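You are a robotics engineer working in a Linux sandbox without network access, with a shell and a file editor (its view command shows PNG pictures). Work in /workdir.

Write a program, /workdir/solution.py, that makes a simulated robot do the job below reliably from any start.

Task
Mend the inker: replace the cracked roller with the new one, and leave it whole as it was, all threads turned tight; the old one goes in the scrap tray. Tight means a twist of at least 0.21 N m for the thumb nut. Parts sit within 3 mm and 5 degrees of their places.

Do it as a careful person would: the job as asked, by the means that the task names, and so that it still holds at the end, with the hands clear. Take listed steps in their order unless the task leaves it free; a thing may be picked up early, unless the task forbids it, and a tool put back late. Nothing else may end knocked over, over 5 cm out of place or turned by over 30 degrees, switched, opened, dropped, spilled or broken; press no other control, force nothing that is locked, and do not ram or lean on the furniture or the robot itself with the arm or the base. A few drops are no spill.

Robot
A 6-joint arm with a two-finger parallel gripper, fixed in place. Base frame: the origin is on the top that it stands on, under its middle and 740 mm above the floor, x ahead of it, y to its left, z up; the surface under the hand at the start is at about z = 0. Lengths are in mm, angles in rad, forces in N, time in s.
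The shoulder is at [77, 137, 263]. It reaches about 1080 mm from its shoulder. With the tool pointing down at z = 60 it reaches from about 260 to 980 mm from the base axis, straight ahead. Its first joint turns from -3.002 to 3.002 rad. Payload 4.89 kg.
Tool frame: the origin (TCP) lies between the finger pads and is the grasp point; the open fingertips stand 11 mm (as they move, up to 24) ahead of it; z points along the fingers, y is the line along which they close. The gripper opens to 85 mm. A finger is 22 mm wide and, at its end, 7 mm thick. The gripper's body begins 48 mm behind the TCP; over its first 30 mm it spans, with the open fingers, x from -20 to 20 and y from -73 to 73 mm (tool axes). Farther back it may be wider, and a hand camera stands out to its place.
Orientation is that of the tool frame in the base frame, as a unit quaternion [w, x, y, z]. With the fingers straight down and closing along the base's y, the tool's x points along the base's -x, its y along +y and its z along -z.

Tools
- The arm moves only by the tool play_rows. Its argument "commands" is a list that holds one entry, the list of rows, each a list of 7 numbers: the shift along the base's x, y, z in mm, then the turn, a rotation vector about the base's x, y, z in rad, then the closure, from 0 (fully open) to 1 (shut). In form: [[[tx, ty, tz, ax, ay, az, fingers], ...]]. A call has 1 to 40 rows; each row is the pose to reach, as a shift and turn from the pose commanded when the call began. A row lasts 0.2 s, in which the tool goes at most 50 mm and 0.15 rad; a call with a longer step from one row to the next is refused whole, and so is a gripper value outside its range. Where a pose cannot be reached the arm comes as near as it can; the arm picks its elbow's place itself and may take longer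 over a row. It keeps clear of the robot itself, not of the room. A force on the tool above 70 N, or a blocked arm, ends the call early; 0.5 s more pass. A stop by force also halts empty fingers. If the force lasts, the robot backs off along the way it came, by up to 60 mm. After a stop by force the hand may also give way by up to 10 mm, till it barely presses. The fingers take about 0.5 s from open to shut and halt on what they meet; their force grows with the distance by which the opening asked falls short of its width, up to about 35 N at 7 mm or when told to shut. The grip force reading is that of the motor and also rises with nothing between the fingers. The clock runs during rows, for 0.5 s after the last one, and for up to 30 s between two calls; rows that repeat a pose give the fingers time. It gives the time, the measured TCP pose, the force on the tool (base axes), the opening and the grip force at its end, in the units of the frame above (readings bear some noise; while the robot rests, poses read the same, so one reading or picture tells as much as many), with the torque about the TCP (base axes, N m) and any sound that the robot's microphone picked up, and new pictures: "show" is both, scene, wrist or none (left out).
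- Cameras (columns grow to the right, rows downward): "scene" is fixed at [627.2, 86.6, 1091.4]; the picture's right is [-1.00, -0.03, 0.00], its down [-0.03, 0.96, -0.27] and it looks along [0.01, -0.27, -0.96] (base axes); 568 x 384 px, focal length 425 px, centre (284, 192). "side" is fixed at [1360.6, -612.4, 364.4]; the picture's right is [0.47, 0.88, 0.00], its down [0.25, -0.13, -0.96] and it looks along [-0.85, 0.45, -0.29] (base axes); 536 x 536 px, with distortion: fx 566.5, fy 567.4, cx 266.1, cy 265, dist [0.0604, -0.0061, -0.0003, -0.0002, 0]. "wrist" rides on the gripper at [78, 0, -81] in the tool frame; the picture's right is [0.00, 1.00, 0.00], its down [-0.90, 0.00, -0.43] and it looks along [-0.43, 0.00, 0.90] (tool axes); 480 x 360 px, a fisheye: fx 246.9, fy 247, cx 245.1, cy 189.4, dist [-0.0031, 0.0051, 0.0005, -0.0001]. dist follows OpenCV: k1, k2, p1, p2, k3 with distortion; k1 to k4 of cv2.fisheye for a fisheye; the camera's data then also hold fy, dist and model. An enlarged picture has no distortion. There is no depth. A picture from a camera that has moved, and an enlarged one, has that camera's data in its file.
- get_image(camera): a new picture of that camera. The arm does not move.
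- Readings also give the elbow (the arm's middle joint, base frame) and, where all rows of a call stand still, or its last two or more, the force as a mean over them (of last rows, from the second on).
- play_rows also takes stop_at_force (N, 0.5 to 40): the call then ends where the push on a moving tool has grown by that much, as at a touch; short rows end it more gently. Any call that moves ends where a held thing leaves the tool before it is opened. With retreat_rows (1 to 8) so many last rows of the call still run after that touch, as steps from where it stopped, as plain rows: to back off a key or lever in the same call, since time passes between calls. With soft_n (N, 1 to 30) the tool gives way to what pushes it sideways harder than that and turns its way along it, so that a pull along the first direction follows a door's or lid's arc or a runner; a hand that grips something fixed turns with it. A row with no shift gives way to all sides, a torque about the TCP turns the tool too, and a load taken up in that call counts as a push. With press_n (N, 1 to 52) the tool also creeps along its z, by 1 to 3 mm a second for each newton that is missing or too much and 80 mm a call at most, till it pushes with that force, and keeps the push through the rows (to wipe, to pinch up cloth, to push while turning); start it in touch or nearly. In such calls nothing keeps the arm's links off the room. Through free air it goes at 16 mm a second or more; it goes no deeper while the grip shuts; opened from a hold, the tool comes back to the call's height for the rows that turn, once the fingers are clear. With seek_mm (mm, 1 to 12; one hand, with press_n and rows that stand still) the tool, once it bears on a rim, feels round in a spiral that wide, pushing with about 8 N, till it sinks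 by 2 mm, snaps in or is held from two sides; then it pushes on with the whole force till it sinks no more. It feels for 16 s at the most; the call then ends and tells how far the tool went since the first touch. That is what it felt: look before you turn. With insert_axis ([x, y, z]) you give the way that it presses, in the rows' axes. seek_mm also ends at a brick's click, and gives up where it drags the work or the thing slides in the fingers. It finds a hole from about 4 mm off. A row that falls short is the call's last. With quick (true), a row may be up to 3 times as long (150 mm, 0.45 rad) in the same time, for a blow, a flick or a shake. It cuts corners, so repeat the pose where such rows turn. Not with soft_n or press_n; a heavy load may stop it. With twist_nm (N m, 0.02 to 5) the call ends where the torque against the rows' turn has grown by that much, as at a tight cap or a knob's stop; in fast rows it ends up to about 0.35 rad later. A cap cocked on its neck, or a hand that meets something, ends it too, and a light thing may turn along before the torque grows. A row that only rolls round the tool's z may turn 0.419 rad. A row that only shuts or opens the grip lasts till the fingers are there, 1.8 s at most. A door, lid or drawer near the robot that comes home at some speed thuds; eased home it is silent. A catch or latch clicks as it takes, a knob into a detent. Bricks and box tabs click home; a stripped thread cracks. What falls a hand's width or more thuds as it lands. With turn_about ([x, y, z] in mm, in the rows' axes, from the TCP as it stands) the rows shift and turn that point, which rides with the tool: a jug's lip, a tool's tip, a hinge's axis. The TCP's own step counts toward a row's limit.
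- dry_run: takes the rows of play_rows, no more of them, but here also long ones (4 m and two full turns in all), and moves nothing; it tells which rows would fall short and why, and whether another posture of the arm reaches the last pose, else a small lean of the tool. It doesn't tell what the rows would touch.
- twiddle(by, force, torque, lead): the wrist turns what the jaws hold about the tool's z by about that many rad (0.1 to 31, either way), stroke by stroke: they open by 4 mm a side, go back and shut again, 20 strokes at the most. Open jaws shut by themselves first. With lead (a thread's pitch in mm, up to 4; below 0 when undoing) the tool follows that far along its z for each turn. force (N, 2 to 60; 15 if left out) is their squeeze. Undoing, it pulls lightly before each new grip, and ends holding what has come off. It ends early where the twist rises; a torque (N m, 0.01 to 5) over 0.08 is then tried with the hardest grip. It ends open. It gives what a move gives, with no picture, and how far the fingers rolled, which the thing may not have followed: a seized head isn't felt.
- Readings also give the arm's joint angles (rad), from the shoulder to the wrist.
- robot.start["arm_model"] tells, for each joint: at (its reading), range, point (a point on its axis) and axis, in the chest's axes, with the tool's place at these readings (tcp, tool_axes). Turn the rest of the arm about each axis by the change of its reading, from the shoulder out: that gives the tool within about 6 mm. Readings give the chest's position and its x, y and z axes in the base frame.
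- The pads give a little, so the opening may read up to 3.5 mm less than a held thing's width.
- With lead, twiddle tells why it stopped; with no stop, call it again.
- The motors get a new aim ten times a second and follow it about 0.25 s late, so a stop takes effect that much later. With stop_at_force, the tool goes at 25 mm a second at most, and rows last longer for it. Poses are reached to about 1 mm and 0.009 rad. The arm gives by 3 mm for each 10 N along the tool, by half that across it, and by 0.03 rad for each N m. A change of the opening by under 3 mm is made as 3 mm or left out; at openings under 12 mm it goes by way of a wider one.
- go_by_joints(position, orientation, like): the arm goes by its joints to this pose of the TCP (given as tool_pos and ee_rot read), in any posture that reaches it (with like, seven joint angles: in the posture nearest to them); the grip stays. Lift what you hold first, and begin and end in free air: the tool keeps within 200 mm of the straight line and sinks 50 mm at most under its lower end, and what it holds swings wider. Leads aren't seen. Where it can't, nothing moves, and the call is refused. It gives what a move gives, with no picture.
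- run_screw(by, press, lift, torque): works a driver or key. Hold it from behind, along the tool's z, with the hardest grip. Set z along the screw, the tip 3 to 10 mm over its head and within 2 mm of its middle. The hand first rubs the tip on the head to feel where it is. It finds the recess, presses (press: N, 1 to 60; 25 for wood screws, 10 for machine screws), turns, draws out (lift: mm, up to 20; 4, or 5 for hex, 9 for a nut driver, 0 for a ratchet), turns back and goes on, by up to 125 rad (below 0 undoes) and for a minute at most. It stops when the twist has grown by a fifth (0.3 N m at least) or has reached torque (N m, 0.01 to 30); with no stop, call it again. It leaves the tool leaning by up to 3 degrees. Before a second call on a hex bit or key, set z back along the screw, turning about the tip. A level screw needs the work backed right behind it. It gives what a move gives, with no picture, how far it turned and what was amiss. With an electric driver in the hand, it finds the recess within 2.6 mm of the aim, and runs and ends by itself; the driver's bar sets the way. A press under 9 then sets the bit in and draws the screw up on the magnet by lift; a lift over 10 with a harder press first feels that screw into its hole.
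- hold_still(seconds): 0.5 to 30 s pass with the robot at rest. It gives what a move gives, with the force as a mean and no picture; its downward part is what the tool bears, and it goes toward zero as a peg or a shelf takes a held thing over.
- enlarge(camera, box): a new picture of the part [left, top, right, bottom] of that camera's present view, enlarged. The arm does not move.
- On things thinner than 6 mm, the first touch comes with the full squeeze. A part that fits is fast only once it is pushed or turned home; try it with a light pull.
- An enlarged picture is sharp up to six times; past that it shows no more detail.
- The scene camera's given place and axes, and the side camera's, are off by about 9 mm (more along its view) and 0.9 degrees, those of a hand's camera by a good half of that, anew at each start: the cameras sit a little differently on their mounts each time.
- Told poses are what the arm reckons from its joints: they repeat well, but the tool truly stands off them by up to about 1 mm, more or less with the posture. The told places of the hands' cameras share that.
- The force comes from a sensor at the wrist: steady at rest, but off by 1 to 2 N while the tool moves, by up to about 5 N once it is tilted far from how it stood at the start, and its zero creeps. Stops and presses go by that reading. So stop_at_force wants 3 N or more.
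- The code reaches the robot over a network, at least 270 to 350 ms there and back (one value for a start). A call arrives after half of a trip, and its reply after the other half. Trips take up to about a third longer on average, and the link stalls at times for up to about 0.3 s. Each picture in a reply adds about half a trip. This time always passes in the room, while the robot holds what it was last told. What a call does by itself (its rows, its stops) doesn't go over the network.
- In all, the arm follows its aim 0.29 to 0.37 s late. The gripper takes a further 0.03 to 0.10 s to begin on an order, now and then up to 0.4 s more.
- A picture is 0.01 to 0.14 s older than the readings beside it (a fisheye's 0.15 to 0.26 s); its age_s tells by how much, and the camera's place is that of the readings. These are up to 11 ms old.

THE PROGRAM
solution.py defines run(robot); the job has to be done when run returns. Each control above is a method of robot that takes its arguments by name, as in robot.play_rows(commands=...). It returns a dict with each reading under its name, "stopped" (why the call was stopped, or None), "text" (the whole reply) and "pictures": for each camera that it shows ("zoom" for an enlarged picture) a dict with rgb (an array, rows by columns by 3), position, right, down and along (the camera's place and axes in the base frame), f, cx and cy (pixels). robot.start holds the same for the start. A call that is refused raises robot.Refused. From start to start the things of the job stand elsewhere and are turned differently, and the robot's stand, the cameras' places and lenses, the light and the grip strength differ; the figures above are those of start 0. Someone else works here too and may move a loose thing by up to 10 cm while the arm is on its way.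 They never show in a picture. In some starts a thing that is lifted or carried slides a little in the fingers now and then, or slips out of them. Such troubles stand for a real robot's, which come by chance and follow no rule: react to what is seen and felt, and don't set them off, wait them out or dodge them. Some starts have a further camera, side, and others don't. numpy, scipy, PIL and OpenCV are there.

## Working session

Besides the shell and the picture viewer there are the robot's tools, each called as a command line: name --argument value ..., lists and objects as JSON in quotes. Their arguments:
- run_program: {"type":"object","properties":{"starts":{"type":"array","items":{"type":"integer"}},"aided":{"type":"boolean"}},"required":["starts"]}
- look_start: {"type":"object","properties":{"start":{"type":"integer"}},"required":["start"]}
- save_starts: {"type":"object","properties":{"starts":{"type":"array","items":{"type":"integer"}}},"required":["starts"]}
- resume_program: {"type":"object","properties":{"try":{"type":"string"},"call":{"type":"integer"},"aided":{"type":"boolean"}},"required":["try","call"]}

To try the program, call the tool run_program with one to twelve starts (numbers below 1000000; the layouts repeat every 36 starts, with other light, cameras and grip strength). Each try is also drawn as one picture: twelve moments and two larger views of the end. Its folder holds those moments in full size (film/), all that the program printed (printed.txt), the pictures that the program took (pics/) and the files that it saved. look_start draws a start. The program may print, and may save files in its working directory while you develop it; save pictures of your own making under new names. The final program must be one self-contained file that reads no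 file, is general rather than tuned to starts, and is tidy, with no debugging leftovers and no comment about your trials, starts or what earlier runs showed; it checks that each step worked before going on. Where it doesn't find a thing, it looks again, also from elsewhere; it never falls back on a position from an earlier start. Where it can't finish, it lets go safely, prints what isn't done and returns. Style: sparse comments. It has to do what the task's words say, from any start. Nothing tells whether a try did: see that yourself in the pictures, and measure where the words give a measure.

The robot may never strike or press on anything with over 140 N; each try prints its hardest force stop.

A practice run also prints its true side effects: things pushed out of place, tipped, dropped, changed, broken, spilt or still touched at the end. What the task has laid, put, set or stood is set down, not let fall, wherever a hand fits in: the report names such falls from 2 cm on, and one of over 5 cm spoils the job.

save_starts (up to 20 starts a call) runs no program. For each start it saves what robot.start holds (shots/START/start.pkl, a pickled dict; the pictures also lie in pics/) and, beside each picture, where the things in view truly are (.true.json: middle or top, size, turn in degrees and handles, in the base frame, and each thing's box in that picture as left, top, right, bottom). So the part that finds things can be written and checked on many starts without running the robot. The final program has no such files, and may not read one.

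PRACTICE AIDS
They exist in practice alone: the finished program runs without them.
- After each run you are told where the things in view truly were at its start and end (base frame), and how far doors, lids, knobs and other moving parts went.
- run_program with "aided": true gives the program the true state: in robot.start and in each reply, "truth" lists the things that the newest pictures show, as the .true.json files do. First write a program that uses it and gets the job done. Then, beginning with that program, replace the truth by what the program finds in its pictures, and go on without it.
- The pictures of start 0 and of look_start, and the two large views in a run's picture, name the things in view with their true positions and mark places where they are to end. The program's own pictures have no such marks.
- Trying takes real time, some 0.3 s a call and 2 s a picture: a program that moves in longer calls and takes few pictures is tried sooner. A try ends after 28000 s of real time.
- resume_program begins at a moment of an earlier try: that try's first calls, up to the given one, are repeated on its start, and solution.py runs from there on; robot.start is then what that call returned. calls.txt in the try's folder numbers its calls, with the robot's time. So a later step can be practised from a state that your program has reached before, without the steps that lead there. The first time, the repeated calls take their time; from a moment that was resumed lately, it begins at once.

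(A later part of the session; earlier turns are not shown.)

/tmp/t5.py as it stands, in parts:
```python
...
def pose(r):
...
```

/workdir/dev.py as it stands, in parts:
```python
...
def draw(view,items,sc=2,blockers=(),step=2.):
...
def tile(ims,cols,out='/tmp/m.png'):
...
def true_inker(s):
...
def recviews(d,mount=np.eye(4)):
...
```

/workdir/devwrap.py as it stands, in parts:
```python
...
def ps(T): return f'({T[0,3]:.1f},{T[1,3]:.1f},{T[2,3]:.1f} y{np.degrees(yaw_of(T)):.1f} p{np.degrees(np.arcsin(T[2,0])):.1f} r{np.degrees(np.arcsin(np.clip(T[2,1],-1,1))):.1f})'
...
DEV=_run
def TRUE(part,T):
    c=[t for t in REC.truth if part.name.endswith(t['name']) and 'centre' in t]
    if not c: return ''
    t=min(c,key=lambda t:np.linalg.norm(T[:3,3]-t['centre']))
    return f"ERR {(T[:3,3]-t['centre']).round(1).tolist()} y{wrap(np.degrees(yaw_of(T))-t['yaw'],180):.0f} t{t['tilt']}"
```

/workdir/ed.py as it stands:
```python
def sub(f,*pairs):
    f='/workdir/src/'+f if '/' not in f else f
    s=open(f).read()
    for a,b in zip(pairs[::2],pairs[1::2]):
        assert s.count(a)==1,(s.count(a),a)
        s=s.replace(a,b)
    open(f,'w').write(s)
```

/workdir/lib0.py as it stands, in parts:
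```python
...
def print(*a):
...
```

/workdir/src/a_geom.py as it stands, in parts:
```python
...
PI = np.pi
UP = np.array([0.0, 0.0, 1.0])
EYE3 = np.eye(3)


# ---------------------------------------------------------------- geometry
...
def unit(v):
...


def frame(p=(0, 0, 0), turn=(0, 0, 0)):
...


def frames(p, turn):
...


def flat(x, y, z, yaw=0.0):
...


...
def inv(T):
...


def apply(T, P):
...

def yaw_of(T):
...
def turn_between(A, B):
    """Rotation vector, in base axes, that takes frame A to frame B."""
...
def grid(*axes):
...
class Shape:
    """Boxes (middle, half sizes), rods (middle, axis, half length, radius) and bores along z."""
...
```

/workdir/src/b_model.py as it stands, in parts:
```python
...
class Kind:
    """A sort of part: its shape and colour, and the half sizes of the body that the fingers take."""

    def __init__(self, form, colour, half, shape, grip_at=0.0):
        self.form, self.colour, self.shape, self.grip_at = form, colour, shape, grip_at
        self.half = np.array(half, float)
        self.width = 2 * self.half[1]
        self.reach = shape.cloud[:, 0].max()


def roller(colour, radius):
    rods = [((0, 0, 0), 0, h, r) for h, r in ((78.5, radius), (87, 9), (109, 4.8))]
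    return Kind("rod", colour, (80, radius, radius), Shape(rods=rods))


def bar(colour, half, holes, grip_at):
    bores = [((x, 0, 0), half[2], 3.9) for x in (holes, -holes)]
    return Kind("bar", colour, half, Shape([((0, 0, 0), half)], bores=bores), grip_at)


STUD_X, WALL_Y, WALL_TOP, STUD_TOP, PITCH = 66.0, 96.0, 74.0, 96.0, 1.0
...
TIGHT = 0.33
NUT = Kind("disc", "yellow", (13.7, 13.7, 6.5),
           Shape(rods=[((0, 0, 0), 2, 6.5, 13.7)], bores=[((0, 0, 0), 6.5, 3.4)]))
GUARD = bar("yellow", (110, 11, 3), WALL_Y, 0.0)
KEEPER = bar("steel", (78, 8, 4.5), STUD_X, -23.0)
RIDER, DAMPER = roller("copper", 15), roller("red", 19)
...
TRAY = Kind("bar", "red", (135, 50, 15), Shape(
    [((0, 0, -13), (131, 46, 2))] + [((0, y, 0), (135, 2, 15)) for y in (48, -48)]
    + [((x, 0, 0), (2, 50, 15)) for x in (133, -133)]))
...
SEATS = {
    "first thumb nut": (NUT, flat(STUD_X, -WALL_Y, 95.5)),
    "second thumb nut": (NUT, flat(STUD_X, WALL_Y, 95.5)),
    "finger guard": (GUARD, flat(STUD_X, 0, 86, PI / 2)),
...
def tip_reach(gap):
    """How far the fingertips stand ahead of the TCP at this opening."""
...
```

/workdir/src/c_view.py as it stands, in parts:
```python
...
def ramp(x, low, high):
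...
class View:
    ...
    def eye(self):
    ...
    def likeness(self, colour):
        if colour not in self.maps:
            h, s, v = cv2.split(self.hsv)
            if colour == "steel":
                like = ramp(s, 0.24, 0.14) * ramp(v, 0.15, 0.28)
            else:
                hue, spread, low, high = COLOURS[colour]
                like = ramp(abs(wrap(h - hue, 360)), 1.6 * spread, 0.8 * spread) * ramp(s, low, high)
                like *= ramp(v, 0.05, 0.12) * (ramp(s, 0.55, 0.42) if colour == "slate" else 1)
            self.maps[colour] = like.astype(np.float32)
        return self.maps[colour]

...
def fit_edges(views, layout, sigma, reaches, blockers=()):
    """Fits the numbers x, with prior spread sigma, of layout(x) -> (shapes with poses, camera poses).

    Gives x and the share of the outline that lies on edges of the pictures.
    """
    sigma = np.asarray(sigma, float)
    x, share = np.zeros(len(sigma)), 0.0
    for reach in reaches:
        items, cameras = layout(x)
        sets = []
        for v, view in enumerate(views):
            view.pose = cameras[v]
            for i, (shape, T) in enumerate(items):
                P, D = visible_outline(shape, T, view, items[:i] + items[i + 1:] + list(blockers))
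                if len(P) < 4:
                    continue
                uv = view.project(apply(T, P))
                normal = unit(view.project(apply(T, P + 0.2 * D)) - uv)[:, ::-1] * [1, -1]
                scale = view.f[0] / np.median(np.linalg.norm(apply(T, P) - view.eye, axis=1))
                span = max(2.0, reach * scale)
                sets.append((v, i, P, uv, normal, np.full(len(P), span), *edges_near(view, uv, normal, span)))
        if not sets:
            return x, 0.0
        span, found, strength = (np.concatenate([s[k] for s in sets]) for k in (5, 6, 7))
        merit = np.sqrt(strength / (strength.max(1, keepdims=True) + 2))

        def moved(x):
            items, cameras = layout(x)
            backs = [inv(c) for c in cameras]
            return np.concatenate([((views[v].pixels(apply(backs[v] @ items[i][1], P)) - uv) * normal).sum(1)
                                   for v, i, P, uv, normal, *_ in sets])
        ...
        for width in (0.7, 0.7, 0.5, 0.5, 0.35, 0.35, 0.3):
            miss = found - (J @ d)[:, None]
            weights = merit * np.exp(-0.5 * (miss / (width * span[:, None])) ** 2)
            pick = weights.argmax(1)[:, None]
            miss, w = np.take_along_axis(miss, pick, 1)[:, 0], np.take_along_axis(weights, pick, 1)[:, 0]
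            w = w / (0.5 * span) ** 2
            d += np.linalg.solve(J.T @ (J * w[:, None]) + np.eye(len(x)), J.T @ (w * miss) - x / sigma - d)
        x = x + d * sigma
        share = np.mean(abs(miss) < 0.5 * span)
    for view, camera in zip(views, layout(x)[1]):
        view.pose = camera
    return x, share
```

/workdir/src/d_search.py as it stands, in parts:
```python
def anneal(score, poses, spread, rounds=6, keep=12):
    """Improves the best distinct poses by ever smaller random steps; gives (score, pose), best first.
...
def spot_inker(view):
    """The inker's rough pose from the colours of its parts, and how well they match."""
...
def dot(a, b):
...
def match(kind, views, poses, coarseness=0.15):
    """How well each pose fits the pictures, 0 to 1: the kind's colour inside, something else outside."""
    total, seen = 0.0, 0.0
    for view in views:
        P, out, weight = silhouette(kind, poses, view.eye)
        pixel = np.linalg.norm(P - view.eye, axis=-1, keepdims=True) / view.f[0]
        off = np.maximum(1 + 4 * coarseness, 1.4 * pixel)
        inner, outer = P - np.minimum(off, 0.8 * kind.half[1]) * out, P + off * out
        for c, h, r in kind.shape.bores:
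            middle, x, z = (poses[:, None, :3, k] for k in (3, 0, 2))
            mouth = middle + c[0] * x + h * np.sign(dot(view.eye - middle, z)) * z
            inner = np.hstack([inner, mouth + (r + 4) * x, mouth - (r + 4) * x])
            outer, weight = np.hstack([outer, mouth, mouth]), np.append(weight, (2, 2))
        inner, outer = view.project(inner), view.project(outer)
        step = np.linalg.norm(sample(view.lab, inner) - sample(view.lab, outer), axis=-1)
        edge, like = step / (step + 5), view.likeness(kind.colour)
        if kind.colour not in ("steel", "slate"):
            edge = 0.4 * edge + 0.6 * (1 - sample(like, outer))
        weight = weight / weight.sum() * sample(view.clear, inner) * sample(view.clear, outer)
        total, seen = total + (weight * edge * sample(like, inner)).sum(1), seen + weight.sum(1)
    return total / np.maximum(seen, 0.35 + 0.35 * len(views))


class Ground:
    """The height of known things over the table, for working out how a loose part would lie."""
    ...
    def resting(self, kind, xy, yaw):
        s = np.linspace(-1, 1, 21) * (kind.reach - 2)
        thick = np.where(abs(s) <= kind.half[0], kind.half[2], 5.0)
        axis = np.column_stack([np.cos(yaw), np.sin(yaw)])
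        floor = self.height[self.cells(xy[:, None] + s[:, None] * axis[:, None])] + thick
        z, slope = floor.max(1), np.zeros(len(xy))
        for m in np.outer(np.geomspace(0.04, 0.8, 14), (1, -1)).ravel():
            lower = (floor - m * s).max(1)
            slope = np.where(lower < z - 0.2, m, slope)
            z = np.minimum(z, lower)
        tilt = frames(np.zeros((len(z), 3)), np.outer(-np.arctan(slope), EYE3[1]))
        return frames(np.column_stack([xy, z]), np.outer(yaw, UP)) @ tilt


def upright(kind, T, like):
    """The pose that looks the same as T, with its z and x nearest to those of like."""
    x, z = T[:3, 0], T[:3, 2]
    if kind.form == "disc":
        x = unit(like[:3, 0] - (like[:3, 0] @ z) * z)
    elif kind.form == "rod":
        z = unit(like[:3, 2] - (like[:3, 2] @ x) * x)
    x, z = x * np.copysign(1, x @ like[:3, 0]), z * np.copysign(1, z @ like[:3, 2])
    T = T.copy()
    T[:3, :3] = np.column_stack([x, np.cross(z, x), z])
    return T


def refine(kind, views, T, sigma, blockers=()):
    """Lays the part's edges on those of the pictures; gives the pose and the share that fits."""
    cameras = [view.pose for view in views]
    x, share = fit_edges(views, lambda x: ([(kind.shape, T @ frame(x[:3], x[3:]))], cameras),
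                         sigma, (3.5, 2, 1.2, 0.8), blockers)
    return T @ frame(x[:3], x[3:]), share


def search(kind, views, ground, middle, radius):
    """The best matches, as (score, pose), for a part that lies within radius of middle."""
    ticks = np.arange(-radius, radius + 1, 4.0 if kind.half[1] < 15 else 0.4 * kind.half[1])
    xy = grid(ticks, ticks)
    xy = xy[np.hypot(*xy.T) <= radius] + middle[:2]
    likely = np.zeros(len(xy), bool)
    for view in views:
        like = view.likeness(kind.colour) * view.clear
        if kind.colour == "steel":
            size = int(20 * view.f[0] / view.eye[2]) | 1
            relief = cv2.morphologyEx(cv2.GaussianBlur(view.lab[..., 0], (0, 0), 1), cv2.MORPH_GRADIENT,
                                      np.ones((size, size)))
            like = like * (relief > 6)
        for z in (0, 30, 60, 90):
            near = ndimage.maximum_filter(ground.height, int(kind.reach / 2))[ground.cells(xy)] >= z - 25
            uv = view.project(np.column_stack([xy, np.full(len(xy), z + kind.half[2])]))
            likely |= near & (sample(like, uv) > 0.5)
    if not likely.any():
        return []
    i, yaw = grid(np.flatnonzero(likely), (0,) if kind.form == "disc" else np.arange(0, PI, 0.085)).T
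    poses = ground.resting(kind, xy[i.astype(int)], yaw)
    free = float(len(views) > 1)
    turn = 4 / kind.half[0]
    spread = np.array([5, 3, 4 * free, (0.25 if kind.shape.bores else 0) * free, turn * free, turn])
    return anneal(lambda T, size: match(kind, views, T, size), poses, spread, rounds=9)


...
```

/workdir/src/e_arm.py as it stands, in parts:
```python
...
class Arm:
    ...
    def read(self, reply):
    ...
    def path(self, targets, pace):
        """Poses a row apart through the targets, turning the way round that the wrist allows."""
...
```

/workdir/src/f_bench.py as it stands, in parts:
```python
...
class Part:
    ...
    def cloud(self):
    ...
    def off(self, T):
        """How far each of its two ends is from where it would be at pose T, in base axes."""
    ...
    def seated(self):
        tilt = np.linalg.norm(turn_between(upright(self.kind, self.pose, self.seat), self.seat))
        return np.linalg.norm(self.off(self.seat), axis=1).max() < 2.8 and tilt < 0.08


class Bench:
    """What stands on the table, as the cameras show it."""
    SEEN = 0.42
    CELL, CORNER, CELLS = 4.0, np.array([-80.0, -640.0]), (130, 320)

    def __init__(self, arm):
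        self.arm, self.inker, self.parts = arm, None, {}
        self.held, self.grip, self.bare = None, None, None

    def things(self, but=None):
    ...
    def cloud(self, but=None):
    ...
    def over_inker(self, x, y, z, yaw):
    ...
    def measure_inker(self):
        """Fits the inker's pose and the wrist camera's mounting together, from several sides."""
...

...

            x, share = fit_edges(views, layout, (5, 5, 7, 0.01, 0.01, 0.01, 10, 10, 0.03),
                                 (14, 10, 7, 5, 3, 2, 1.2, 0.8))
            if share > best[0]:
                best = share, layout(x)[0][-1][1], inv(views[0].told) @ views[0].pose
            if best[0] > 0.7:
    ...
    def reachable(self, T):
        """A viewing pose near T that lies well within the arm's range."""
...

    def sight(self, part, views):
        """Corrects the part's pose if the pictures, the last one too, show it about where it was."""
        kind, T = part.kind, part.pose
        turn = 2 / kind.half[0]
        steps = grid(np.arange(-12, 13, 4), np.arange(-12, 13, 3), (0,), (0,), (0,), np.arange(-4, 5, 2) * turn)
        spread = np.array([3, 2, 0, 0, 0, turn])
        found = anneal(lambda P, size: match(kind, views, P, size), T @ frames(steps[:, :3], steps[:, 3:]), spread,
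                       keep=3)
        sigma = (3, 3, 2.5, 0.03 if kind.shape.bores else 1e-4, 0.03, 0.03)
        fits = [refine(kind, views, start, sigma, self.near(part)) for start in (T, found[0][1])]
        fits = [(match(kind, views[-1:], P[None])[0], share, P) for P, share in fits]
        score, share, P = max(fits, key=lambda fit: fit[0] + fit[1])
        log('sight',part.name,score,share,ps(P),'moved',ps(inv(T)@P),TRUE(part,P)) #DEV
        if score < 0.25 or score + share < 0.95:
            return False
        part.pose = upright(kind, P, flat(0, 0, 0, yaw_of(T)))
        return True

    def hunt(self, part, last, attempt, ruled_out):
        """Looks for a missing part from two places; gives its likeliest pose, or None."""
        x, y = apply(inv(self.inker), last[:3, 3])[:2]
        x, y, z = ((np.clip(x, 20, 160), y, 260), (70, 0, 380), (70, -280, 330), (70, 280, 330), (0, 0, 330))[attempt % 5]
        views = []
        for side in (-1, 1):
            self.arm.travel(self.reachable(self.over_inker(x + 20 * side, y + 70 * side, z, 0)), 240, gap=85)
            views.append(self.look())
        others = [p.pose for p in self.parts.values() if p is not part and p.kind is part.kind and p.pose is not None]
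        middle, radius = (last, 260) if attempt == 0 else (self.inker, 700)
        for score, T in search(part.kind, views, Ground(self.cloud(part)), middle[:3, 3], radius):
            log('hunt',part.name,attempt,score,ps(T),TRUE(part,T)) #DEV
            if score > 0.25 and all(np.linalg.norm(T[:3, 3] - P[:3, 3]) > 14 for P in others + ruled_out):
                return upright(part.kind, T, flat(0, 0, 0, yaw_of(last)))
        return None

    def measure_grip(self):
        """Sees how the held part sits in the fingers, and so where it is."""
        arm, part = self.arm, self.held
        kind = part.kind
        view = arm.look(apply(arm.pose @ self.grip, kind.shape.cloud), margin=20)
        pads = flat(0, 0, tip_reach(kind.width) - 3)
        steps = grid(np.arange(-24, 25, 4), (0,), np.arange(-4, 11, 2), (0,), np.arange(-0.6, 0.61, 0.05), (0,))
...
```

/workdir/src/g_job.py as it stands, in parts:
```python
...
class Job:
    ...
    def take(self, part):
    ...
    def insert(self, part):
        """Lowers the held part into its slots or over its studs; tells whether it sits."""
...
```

```bash
cd /workdir && cp -r src src_v1 && cat > /tmp/e1.py <<'E'
import sys; sys.path.insert(0,'/workdir')
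from ed import sub
sub('b_model.py',
'''        self.reach = shape.cloud[:, 0].max()
''','''        self.reach, self.foot = shape.cloud[:, 0].max(), -shape.cloud[:, 2].min()
        heights = (self.foot, *self.half[[1, 2, 1]]) if shape.bores else (self.foot,)
        self.lies = [frame((0, 0, h - self.foot), (i * PI / 2, 0, 0)) for i, h in enumerate(heights)]
''',
'''    """A sort of part: its shape and colour, and the half sizes of the body that the fingers take."""
''','''    """A sort of part: its shape and colour, the half sizes of its body, and the ways it can lie."""
''',
'((78.5, radius), (87, 9), (109, 4.8))','((78, radius - 0.2), (80, radius - 2.2), (87.5, 9.5), (109.5, 5.6))',
'''Shape([((0, 0, 0), half)], bores=bores)''','''Shape([((0, 0, 0), half)], bores=bores)''',
'''NUT = Kind("disc", "yellow", (13.7, 13.7, 6.5),
           Shape(rods=[((0, 0, 0), 2, 6.5, 13.7)], bores=[((0, 0, 0), 6.5, 3.4)]))''',
'''NUT = Kind("disc", "yellow", (13.7, 13.7, 5), Shape(
    rods=[((0, 0, 0), 2, 5, 13.7), ((0, 0, -6.5), 2, 1.5, 7)], bores=[((0, 0, -1.5), 6.5, 3.4)]))''',
'(78, 8, 4.5)','(78, 7.8, 4.5)',
'-WALL_Y, 95.5','-WALL_Y, 97',', WALL_Y, 95.5',', WALL_Y, 97')
sub('c_view.py',
'''            if colour == "steel":
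                like = ramp(s, 0.24, 0.14) * ramp(v, 0.15, 0.28)''','''            if colour == "steel":
                like = ramp(s, 0.24, 0.14) * ramp(v, 0.15, 0.28) * (1 - self.likeness("green"))''',
'Gives x and the share of the outline that lies on edges of the pictures.','Gives x and, for each point of the outline, whether it lies on an edge of its picture.',
'x, share = np.zeros(len(sigma)), 0.0','x, on_edge = np.zeros(len(sigma)), np.zeros(1)',
'            return x, 0.0','            return x, np.zeros(1)',
'share = np.mean(abs(miss) < 0.5 * span)','on_edge = abs(miss) < 0.5 * span',
'    return x, share','    return x, on_edge')
s=open('/workdir/src/d_search.py').read()
a=s.index('def upright'); b=s.index('def search')
s=s[:a]+'''def upright(kind, T, like):
    """The pose that looks the same as T, with its axes nearest to those of like."""
    x, z = T[:3, 0], T[:3, 2]
    if kind.form == "disc":
        x = np.cross(like[:3, 2], z)
        x = unit(x if np.linalg.norm(x) > 0.25 else like[:3, 0] - (like[:3, 0] @ z) * z)
    elif kind.form == "rod":
        z = unit(like[:3, 2] - (like[:3, 2] @ x) * x)
    else:
        z = z * np.copysign(1, z @ like[:3, 2])
    x, T = x * np.copysign(1, x @ like[:3, 0]), T.copy()
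    T[:3, :3] = np.column_stack([x, np.cross(z, x), z])
    return T


def refine(kind, views, T, sigma, blockers=(), lie=np.eye(4)):
    """Moves T so that the edges of the part, lying that way in it, fall on those of the pictures."""
    cameras = [view.pose for view in views]
    x, on_edge = fit_edges(views, lambda x: ([(kind.shape, T @ frame(x[:3], x[3:]) @ lie)], cameras),
                           sigma, (3.5, 2, 1.2, 0.8), blockers)
    return T @ frame(x[:3], x[3:]) @ lie, on_edge


def best_fits(kind, views, starts, sigma, blockers=()):
    """Refines the poses, a nut's either way up; gives (merit from 0 to 2, pose), best first."""
    flips, fits = [frame(turn=(a, 0, 0)) for a in ((0, PI) if kind.form == "disc" else (0,))], []
    for start in starts:
        T, on_edge = max((refine(kind, views, start, sigma, blockers, flip) for flip in flips),
                         key=lambda fit: (fit[1] - 0.6).sum())
        score = match(kind, views[-1:], T[None], 0.05)[0]
        fits.append((score + min(on_edge.mean(), 3 * score), T))
    return sorted(fits, key=lambda fit: -fit[0])


'''+s[b:]
open('/workdir/src/d_search.py','w').write(s)
sub('d_search.py',
'mouth = middle + c[0] * x + h * np.sign(dot(view.eye - middle, z)) * z','mouth = middle + c[0] * x + (c[2] + h * np.sign(dot(view.eye - middle, z))) * z',
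'''    i, yaw = grid(np.flatnonzero(likely), (0,) if kind.form == "disc" else np.arange(0, PI, 0.085)).T
    poses = ground.resting(kind, xy[i.astype(int)], yaw)
    free = float(len(views) > 1)
    turn = 4 / kind.half[0]
    spread = np.array([5, 3, 4 * free, (0.25 if kind.shape.bores else 0) * free, turn * free, turn])
    return anneal(lambda T, size: match(kind, views, T, size), poses, spread, rounds=9)
''','''    turn, free = 4 / kind.half[0], float(len(views) > 1)
    i, yaw = grid(np.flatnonzero(likely), np.arange(0, PI, max(0.085, 1.5 * turn))).T
    poses = ground.resting(kind, xy[i.astype(int)], yaw)
    spread = np.array([5, 3, 4 * free, (0.15 if kind.shape.bores else 0) * free, turn * free, turn])
    found = [(score, T @ lie) for lie in kind.lies[:2]
             for score, T in anneal(lambda P, size: match(kind, views, P @ lie, size), poses, spread, rounds=9)]
    return sorted(found, key=lambda pair: -pair[0])
''',
'thick = np.where(abs(s) <= kind.half[0], kind.half[2], 5.0)','thick = np.where(abs(s) <= kind.half[0], kind.foot, 6.0)')
s=open('/workdir/src/f_bench.py').read()
a=s.index('    def sight(')
s=s[:a]+'''    def sight(self, part, views):
        """Corrects the part's pose if the pictures, the last one too, show it about where it was."""
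        kind, near = part.kind, self.near(part)
        level, turn = flat(*part.pose[:2, 3], kind.foot, yaw_of(part.pose)), 2 / kind.half[0]
        steps = grid(np.arange(-16, 17, 4), np.arange(-15, 16, 3), (0,), (0,), (0,), np.arange(-4, 5, 2) * turn)
        poses, spread = level @ frames(steps[:, :3], steps[:, 3:]), np.array([3, 2, 0, 0, 0, turn])
        lies = [inv(level) @ part.pose] + (kind.lies[:2] if part.pose[2, 3] < 20 and part.pose[2, 2] < 0.98 else [])
        starts = [anneal(lambda P, size: match(kind, views, P @ lie, size), poses, spread, keep=3)[0][1] @ lie
                  for lie in lies]
        sigma = (3, 3, 2.5, max(0.03, turn) if kind.shape.bores else FIXED, max(0.03, turn), 0.03)
        merit, T = best_fits(kind, views, [part.pose] + starts, sigma, near)[0]
        log('sight',part.name,merit,ps(T),TRUE(part,T)) #DEV
        if merit < 1.0:
            return False
        part.pose = upright(kind, T, level)
        level = flat(*T[:2, 3], kind.foot, yaw_of(part.pose))
        for lie in kind.lies:
            if abs(part.off(level @ lie)).max() < 4 and part.pose[:3, 2] @ (level @ lie)[:3, 2] > 0.97:
                part.pose = refine(kind, views, level, (3, 3, FIXED, FIXED, FIXED, 0.03), near, lie)[0]
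                log('  level',ps(part.pose),TRUE(part,part.pose)) #DEV
        return True

    def hunt(self, part, last, attempt, ruled_out):
        """Looks for a missing part from two places; gives its likeliest pose, or None."""
        x, y = apply(inv(self.inker), last[:3, 3])[:2]
        places = ((np.clip(x, 0, 160), y, 240), (70, 0, 380), (70, -280, 330), (70, 280, 330), (-90, 0, 330))
        (x, y, z), views = places[attempt % 5], []
        for side in (-1, 1):
            self.arm.travel(self.reachable(self.over_inker(x + 20 * side, y + 70 * side, z, 0)), 240, gap=85)
            views.append(self.look())
        return self.pick_out(part, views, *((last, 240) if attempt == 0 else (self.inker, 700)), ruled_out)

    def pick_out(self, part, views, middle, radius, ruled_out):
        kind = part.kind
        taken = [p.pose for p in self.parts.values() if p is not part and p.kind is kind and p.pose is not None]
        found = [T for score, T in search(kind, views, Ground(self.cloud(part)), middle[:3, 3], radius)
                 if score > 0.25 and all(np.linalg.norm(T[:3, 3] - P[:3, 3]) > 14 for P in taken + ruled_out)]
        tilt = 4 / kind.half[0]
        fits = best_fits(kind, views, found[:10], (4, 4, 4, 0.2 if kind.shape.bores else FIXED, tilt, 0.05),
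                         self.things(part))
        for m, T in fits[:3]: log('hunt',part.name,m,ps(T),TRUE(part,T)) #DEV
        return upright(kind, fits[0][1], flat(0, 0, 0, yaw_of(middle))) if fits and fits[0][0] > 0.7 else None

    def measure_grip(self):
        """Sees how the held part sits in the fingers, and so where it is."""
        arm, part = self.arm, self.held
        kind = part.kind
        view = arm.look(apply(arm.pose @ self.grip, kind.shape.cloud), margin=20)
        pads = flat(0, 0, tip_reach(kind.width) - 3)
        steps = grid(np.arange(-24, 25, 4), (0,), np.arange(-4, 11, 2), (0,), np.arange(-0.6, 0.61, 0.05), (0,))
        poses = arm.pose @ pads @ frames(steps[:, :3], steps[:, 3:]) @ inv(pads) @ self.grip
        found = anneal(lambda P, size: match(kind, [view], P, 0.4 * size), poses,
                       np.array([2, 0.3, 1.5, 0, 0.03, 0.003]), keep=4)
        sigma = (3, 0.7, 3, 0.02 if kind.shape.bores else FIXED, 0.06, 0.01)
        merit, T = best_fits(kind, [view], (arm.pose @ self.grip, found[0][1], found[1][1]), sigma)[0]
        log('grip',part.name,merit,ps(frame(turn=(PI,0,0))@inv(arm.pose)@T),TRUE(part,T)) #DEV
        if merit > 0.7:
            self.grip = inv(arm.pose) @ T
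        part.pose = arm.pose @ self.grip
'''
open('/workdir/src/f_bench.py','w').write(s)
sub('f_bench.py','    SEEN = 0.42\n','',
'''            x, share = fit_edges(views, layout, (5, 5, 7, 0.01, 0.01, 0.01, 10, 10, 0.03),
                                 (14, 10, 7, 5, 3, 2, 1.2, 0.8))
            if share > best[0]:
                best = share, layout''','''            x, on_edge = fit_edges(views, layout, (5, 5, 7, 0.01, 0.01, 0.01, 10, 10, 0.03),
                                   (14, 10, 7, 5, 3, 2, 1.2, 0.8))
            if on_edge.mean() > best[0]:
                best = on_edge.mean(), layout''',
'''        tilt = np.linalg.norm(turn_between(upright(self.kind, self.pose, self.seat), self.seat))
        return np.linalg.norm(self.off(self.seat), axis=1).max() < 2.8 and tilt < 0.08''',
'''        level = upright(self.kind, self.pose, self.seat)[2, 2] > 0.99
        return level and bool((abs(self.off(self.seat)) < (2.8, 2.8, 4.5)).all())''')
sub('a_geom.py','EYE3 = np.eye(3)\n','EYE3 = np.eye(3)\nFIXED = 1e-4\n')
E
python3 /tmp/e1.py
sed -i "s/^def ps(T): return f'(\(.*\))'$/def ps(T): return f'(\1{\" FLIP\" if T[2,2]<-.2 else \"\"})'/" dev.py devwrap.py; grep -n 'def ps' dev.py devwrap.py
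cat >> dev.py <<'E'
def log(*a): print(*[np.round(x,2).tolist() if isinstance(x,np.ndarray) else round(float(x),2) if isinstance(x,(float,np.floating)) else x for x in a])
CUR=[None]
def TRUE(part,T):
    c=[t for t in (CUR[0].truth if CUR[0] else []) if part.name.endswith(t['name']) and 'centre' in t]
    if not c: return ''
    p=apply(T,(0,0,-1.5 if part.kind is NUT else 0))
    t=min(c,key=lambda t:np.linalg.norm(p-t['centre']))
    return f"ERR {(p-t['centre']).round(1).tolist()} t{t['tilt']}"
class FakeArm:
    def __init__(s,V): s.V=V; s.q=[]; s.base=np.zeros(2)
    def look(s,*a,**k):
        v=s.V[s.q.pop(0)]; v.pose=v.told@s.mount; s.pose=v.tool; CUR[0]=v; return v
    def travel(s,*a,**k): pass
    def wrist(s,T): return 0
    def yaw_for(s,*a): return 0
def replay(d):
    V=recviews(d); a=FakeArm(V); a.mount=np.eye(4); b=Bench(a); ks=sorted(V)
    b.inker=spot_inker(V[ks[0]])[1]; a.q=ks[1:6]; b.measure_inker()
    for v in V.values(): v.pose=v.told@a.mount
    return V,a,b
E
python3 - <<'E'
import re
s=open('/workdir/devwrap.py').read()
s=s[:s.index("    t=min(c,key")]+'''    p=apply(T,(0,0,-1.5 if part.kind is NUT else 0))
    t=min(c,key=lambda t:np.linalg.norm(p-t['centre']))
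    return f"ERR {(p-t['centre']).round(1).tolist()} t{t['tilt']}"
'''
open('/workdir/devwrap.py','w').write(s)
E
cat > /tmp/t7.py <<'E'
exec(open('/workdir/dev.py').read())
import re,time
for d in sorted(glob.glob('runs/009*')):
    try: replay(d); print('   true',ps(true_inker(int(d.split('start')[1]))))
    except Exception as e: print(d,repr(e))
V,a,b=replay('runs/012_start3'); print(ps(true_inker(3)))
def P(s):
    x,y,z,Y,p,r=map(float,re.findall(r'-?\d+\.?\d*',s)[:6]); return flat(x,y,z,np.radians(Y))@frame(turn=(0,-np.radians(p),0))
for l in open('runs/012_start3/log.txt'):
    m=re.match(r'\[(\d+)\] (sight|grip) ([a-z ]+) [^(]*(\([^)]*\))',l)
    if not m or int(m[1])>510 or int(m[1]) in(396,403,410): continue
    i=int(m[1]); part=b.parts[m[3]]; a.q=[i]; print(i,end=' ')
    if m[2]=='sight': b.held=None; part.pose=P(m[4]); b.sight(part,[a.look()])
    else:
        b.held=part; b.grip=frame(turn=(PI,0,0))@(P(m[4]) if part.kind is not NUT else flat(0,0,-18)); b.measure_grip()
    if i==390:
        b.held=None
        for q in ((398,400),(405,407),(412,414)):
            t=time.time(); a.q=list(q); b.hunt(part,flat(373,0,5,.8),int(q[0]>398),[]); print(time.time()-t)
E
python3 /tmp/t7.py | sed 's/-0\.0\b/0/g;s/\b0\.0\b/0/g;s/, /,/g;s/thumb //;s/ bar//'
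```

```text
dev.py:46:def ps(T): return f'({T[0,3]:.1f},{T[1,3]:.1f},{T[2,3]:.1f} y{np.degrees(yaw_of(T)):.2f} p{np.degrees(np.arcsin(T[2,0])):.1f} r{np.degrees(np.arcsin(np.clip(T[2,1],-1,1))):.1f}{" FLIP" if T[2,2]<-.2 else ""})'
devwrap.py:9:def ps(T): return f'({T[0,3]:.1f},{T[1,3]:.1f},{T[2,3]:.1f} y{np.degrees(yaw_of(T)):.1f} p{np.degrees(np.arcsin(T[2,0])):.1f} r{np.degrees(np.arcsin(np.clip(T[2,1],-1,1))):.1f}{" FLIP" if T[2,2]<-.2 else ""})'
calib 0 0.8 (349.9,-520.4,0 y-0.07 p0.0 r0.0) (1.8,-1.6,6.0 y-0.05 p0.3 r-0.2)
   true (350.0,-520.0,0 y0.00 p0.0 r0.0)
calib 0 0.76 (438.3,-155.1,0 y45.03 p0.0 r0.0) (4.2,-2.1,0.2 y-0.34 p0.0 r0.1)
   true (438.4,-155.6,0 y45.00 p0.0 r0.0)
calib 0 0.81 (100.8,519.8,0 y179.89 p0.0 r0.0) (2.2,1.8,-6.3 y-0.01 p-0.2 r-0.2)
   true (100.0,520.0,0 y-180.00 p0.0 r0.0)
calib 2 0.78 (470.8,-149.9,0 y90.07 p0.0 r0.0) (1.4,8.5,-8.5 y0.13 p0.3 r0.3)
   true (470.0,-150.0,0 y90.00 p0.0 r0.0)
calib 0 0.73 (438.1,-156.1,0 y44.91 p0.0 r0.0) (0.4,3.0,5.3 y0.20 p0.3 r-0.2)
(438.4,-155.6,0 y45.00 p0.0 r0.0)
87 grip first nut 1.34 (0,0.3,-18.9 y-0.00 p0.0 r0.0) ERR [0.2,-0.2,0.5] t0
91 grip first nut 1.58 (-0.8,0.4,-19.9 y0.18 p-1.4 r0.2) ERR [0.7,0.3,-1.4] t0
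97 sight first nut 1.56 (627.7,-179.2,4.4 y-135.23 p-10.9 r-0.4) ERR [0.9,1.0,-4.1] t0
167 grip second nut 1.57 (0.4,0.3,-18.9 y0.00 p0.5 r0) ERR [0.1,-0.4,0] t0
174 sight second nut 1.53 (424.8,20.9,3.5 y41.80 p0.1 r-0.4 FLIP) 
  level (425.2,20.6,5.0 y-4.60 p0.0 r0 FLIP) 
178 sight second nut 1.48 (425.1,21.1,4.6 y-59.35 p0.1 r0 FLIP) 
  level (425.3,20.9,5.0 y-45.00 p0.0 r0 FLIP) 
185 grip second nut 1.41 (0.6,0.3,-19.4 y-0.00 p1.5 r-0.2 FLIP) ERR [0,-0.1,-0.4] t180
188 grip second nut 1.4 (0.6,0.3,-19.5 y-0.00 p1.6 r-0.1 FLIP) ERR [0.1,0.2,0.2] t178
194 sight second nut 1.53 (429.3,44.2,3.6 y-118.84 p0.6 r0.1 FLIP) ERR [-0.7,-0.8,-1.9] t180
  level (429.7,43.9,5.0 y-64.70 p0.0 r0.0 FLIP) ERR [-0.3,-1.1,-0.5] t180
205 grip finger guard 1.77 (-0.5,0.3,-18.9 y-0.09 p-0.1 r0) ERR [-0.1,0,0.1] t0
208 grip finger guard 1.76 (-0.3,0.3,-19.0 y-0.09 p-0.2 r0) ERR [0.3,0,-0.4] t0
215 sight finger guard 1.88 (558.1,-51.1,2.3 y134.98 p0 r0.1) ERR [0.1,-0.1,-0.7] t0
  level (558.1,-51.1,3.0 y134.98 p0.0 r0) ERR [0.1,-0.1,0] t0
224 grip first keeper 1.54 (23.3,0.3,-16.1 y0.17 p0.7 r0.1) ERR [-0.3,-1.1,0] t0
227 grip first keeper 1.45 (22.9,0.2,-15.0 y0.14 p1.9 r-0.1) ERR [0.9,-1.3,0.8] t1
234 sight first keeper 1.78 (659.8,-288.1,3.3 y134.69 p-0.3 r0) ERR [-0.2,-0.1,-0.7] t0
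  level (659.7,-288.1,4.5 y134.69 p0.0 r0) ERR [-0.3,-0.1,0.5] t0
246 sight second keeper 1.69 (370.5,-89.0,78.6 y44.93 p0.5 r-0.2) ERR [-0.5,-1.0,0.6] t0
250 sight second keeper 1.61 (370.8,-88.9,78.5 y44.97 p0.2 r-0.3) ERR [-0.2,-0.9,0.5] t0
255 grip second keeper 1.59 (23.1,0.2,-15.9 y0.14 p1.2 r0.0) ERR [-0.5,-0.9,0.5] t0
258 grip second keeper 1.55 (22.4,0.2,-14.8 y0.11 p2.6 r0.0) ERR [-0.3,-1.4,1.3] t1
265 sight second keeper 1.74 (375.3,64.8,3.3 y45.24 p-0.2 r0.0) ERR [0.3,-0.2,-0.7] t0
  level (375.3,64.8,4.5 y45.25 p0.0 r0.0) ERR [0.3,-0.2,0.5] t0
277 grip copper rider 1.62 (0,0.3,-21.7 y-0.06 p0.8 r0.0) ERR [-0.5,-0.9,0.5] t0
280 grip copper rider 1.41 (0.1,0.5,-20.4 y0.20 p1.8 r0.0) ERR [-0.2,-0.1,2.4] t1
287 sight copper rider 1.68 (585.3,-9.8,13.4 y134.88 p-0.9 r0) ERR [0.3,-0.8,-1.6] t0
  level (585.2,-9.7,14.8 y134.87 p0 r0) ERR [0.2,-0.7,-0.2] t0
305 grip cracked roller 1.55 (0.8,0.2,-10.9 y0.13 p0.6 r0.0) ERR [-0.4,-1.0,1.7] t0
307 grip cracked roller 1.71 (0.8,0.2,-11.0 y0.10 p1.0 r0) ERR [0.4,-0.1,1.8] t0
309 sight scrap tray 0.47 (625.9,-415.1,14.3 y133.91 p0.1 r0.0) ERR [3.9,-5.1,-0.7] t0
311 grip cracked roller 1.72 (0.8,0.2,-11.0 y0.11 p1.0 r0.0) ERR [0.1,-0.1,1.2] t1
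317 sight cracked roller 1.26 (619.9,-410.2,25.3 y134.49 p1.6 r0) ERR [-1.1,-0.2,2.3] t0
320 sight new roller 1.46 (288.6,138.9,24.9 y48.99 p-4.9 r0) ERR [-0.4,-0.1,-0.1] t5
324 sight new roller 1.54 (288.7,139.0,25.4 y48.99 p-4.1 r0) ERR [-0.3,0,0.4] t5
332 grip new roller 1.54 (-1.1,0.2,-11.2 y0.13 p1.8 r0) ERR [-0.4,-0.9,0.3] t5
334 grip new roller 1.56 (-1.1,0.3,-11.0 y0.10 p1.9 r0) ERR [0.5,-1.0,1.1] t2
336 grip new roller 1.57 (-1.1,0.3,-10.9 y0.11 p1.9 r0.0) ERR [-0.4,-0.2,1.0] t2
349 grip new roller 1.61 (-1.1,0.3,-10.9 y0.10 p1.9 r0.0) ERR [-0.5,-0.5,0.8] t2
353 sight new roller 1.77 (458.2,-135.0,43.0 y134.99 p0.6 r0.0) ERR [0.2,0,1.0] t0
356 sight copper rider 1.68 (585.3,-10.0,13.7 y134.87 p-1.1 r0) ERR [0.3,-1.0,-1.3] t0
  level (585.3,-10.0,14.8 y134.86 p0 r0.0) ERR [0.3,-1.0,-0.2] t0
360 sight copper rider 1.72 (585.2,-9.7,13.9 y134.89 p-0.5 r0.0) ERR [0.2,-0.7,-1.1] t0
  level (585.2,-9.7,14.8 y134.89 p0.0 r0) ERR [0.2,-0.7,-0.2] t0
365 grip copper rider 1.66 (1.8,0.2,-14.9 y0.03 p2.0 r0.0) ERR [0.1,-0.2,0.7] t1
367 grip copper rider 1.68 (1.8,0.3,-14.5 y-0.02 p2.3 r0) ERR [0,0.1,0.6] t1
369 grip copper rider 1.66 (1.8,0.3,-14.5 y-0.02 p2.3 r0.0) ERR [-0.3,-0.8,1.0] t1
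373 grip copper rider 1.53 (1.8,0.3,-14.5 y0.02 p2.2 r0.0) ERR [0.1,-0.7,0.8] t1
378 sight copper rider 1.19 (438.0,-155.6,61.2 y134.82 p0.7 r0.0) ERR [0,-0.6,1.2] t0
381 sight second keeper 1.77 (375.2,64.6,3.9 y45.23 p0.2 r0.0) ERR [0.2,-0.4,-0.1] t0
  level (375.2,64.7,4.5 y45.24 p0.0 r0.0) ERR [0.2,-0.3,0.5] t0
385 sight second keeper 1.69 (375.2,64.5,4.0 y45.27 p0.1 r0.0) ERR [0.2,-0.5,0] t0
  level (375.3,64.5,4.5 y45.27 p0.0 r0) ERR [0.3,-0.5,0.5] t0
390 grip second keeper 1.52 (23.3,0,-20.5 y-0.23 p0.8 r0.0) ERR [-0.4,-0.9,-0.4] t0
hunt second keeper 1.54 (367.0,31.2,3.5 y44.68 p1.2 r-4.3) ERR [-1.0,-0.8,-0.5] t0
hunt second keeper 1.54 (367.1,31.2,3.6 y44.67 p1.2 r-4.5) ERR [-0.9,-0.8,-0.4] t0
hunt second keeper 1.26 (398.9,-188.1,52.9 y134.41 p0.2 r57.2 FLIP) ERR [30.9,-220.1,48.9] t0
8.350719451904297
hunt second keeper 1.51 (367.2,32.0,3.0 y45.11 p-0.7 r-6.2) ERR [-0.8,0,-1.0] t0
hunt second keeper 1.33 (623.9,-391.6,36.1 y132.86 p2.5 r20.4) ERR [-36.1,-103.6,32.1] t0
hunt second keeper 1.3 (612.0,-408.0,41.6 y133.70 p2.3 r24.4) ERR [-48.0,-120.0,37.6] t0
51.25367093086243
hunt second keeper 1.65 (366.5,32.7,2.1 y44.95 p-0.4 r2.1) ERR [-1.5,0.7,-1.9] t0
hunt second keeper 1.53 (616.0,-411.5,35.7 y132.13 p3.9 r-0.8) ERR [-44.0,-123.5,31.7] t0
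hunt second keeper 1.47 (244.4,-369.4,9.1 y28.90 p12.5 r76.8) ERR [-123.6,-401.4,5.1] t0
45.77500796318054
417 sight second keeper 1.77 (367.4,31.6,3.8 y44.90 p0.3 r0.1) ERR [-0.6,-0.4,-0.2] t0
  level (367.5,31.7,4.5 y44.91 p0.0 r0.0) ERR [-0.5,-0.3,0.5] t0
421 sight second keeper 1.72 (367.4,31.6,3.7 y44.94 p0.0 r0.6) ERR [-0.6,-0.4,-0.3] t0
  level (367.5,31.6,4.5 y44.94 p0.0 r0.0) ERR [-0.5,-0.4,0.5] t0
430 grip second keeper 1.54 (23.0,0.3,-20.2 y0.16 p1.3 r-0.2) ERR [0.1,-0.7,-0.4] t0
432 grip second keeper 1.61 (23.0,0.3,-20.2 y0.15 p1.2 r-0.4) ERR [0,-0.3,0.8] t2
434 grip second keeper 1.56 (23.0,0.3,-20.3 y0.20 p1.2 r-0.3) ERR [-0.8,-0.3,0.4] t2
449 grip second keeper 1.54 (23.0,0.2,-18.8 y-0.00 p4.2 r-0.1) ERR [0.1,-0.5,-0.1] t4
451 grip second keeper 1.57 (23.1,0.2,-19.0 y-0.07 p4.1 r-0.1) ERR [-0.5,-0.1,-0.2] t4
464 grip second keeper 1.51 (23.1,0.2,-18.8 y0.06 p4.1 r-0.1) ERR [-0.4,-0.3,0.2] t0
468 sight second keeper 1.62 (370.8,-88.6,78.7 y44.81 p0.3 r-0.1) ERR [-0.2,-0.6,0.7] t0
471 sight first keeper 1.82 (659.9,-288.1,2.7 y134.69 p-0.6 r0) ERR [-0.1,-0.1,-1.3] t0
  level (659.8,-287.9,4.5 y134.68 p0.0 r0) ERR [-0.2,0.1,0.5] t0
475 sight first keeper 1.72 (660.0,-288.2,4.1 y134.71 p0.1 r0.2) ERR [0,-0.2,0.1] t0
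  level (660.0,-288.2,4.5 y134.71 p0.0 r0) ERR [0,-0.2,0.5] t0
483 grip first keeper 1.51 (22.3,0.2,-20.0 y0.16 p1.7 r-0.1) ERR [0.5,-0.4,0] t0
485 grip first keeper 1.61 (22.5,0.2,-20.3 y0.06 p1.2 r0.1) ERR [-0.5,-0.6,0.2] t1
487 grip first keeper 1.55 (22.5,0.2,-20.4 y0.04 p1.3 r0.1) ERR [-0.8,-0.8,-0.5] t1
500 grip first keeper 1.55 (22.6,0.2,-20.5 y-0.02 p1.1 r0) ERR [0,-0.9,-0.3] t1
504 sight first keeper 1.65 (505.7,-224.7,78.5 y44.81 p0.2 r0.2) ERR [-0.3,-0.7,0.5] t0
507 sight first keeper 1.7 (506.1,-225.0,78.7 y44.80 p0.3 r0.2) ERR [0.1,-1.0,0.7] t0
```

```bash
cd /workdir && cat > /tmp/t8.py <<'E'
exec(open('/workdir/dev.py').read())
V=recviews('runs/012_start3',np.load('/tmp/mount12.npy'))
T=flat(622,-410,15,np.radians(135))
print([t for t in V[309].truth if 'tray' in t['name']])
tile([draw(V[i],[(TRAY.shape,T)],sc=1.6,step=4) for i in (197,309,317)],3)
for i in (197,309): print([match(TRAY,[V[i]],T[None],c)[0].round(2) for c in (.05,.15,.5,1,2)])
E
python3 /tmp/t8.py; grep survey runs/012_start3/log.txt
```

```text
[{'name': 'scrap tray inside', 'top': [622.0, -410.0, 4.0], 'size': [256.0, 86.0], 'yaw': 135.0}, {'name': 'scrap tray', 'centre': [622.0, -410.0, 15.0], 'size': [270.0, 100.0, 30.0], 'yaw': 135.0, 'tilt': 0, 'foot_top_z': [0.0, 30.0]}]
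[np.float64(0.54), np.float64(0.54), np.float64(0.54), np.float64(0.68), np.float64(0.81)]
[np.float64(0.34), np.float64(0.35), np.float64(0.39), np.float64(0.38), np.float64(0.31)]
[15] survey scrap tray 0.65 (623.2,-413.6,15.0 y134.7 p0.0 r0.0)
[15] survey cradle 0.57 (200.3,125.9,4.0 y114.8 p0.0 r0.0)
[15] survey new roller 0.49 (286.3,137.9,24.5 y47.9 p-4.6 r-0.1)
[197] survey scrap tray 0.66 (627.5,-418.3,15.0 y134.4 p0.0 r0.0)
[197] survey cradle 0.57 (200.2,125.4,4.0 y115.1 p0.0 r0.0)
[197] survey new roller 0.48 (286.5,138.7,24.5 y47.9 p-4.6 r-0.1)
```

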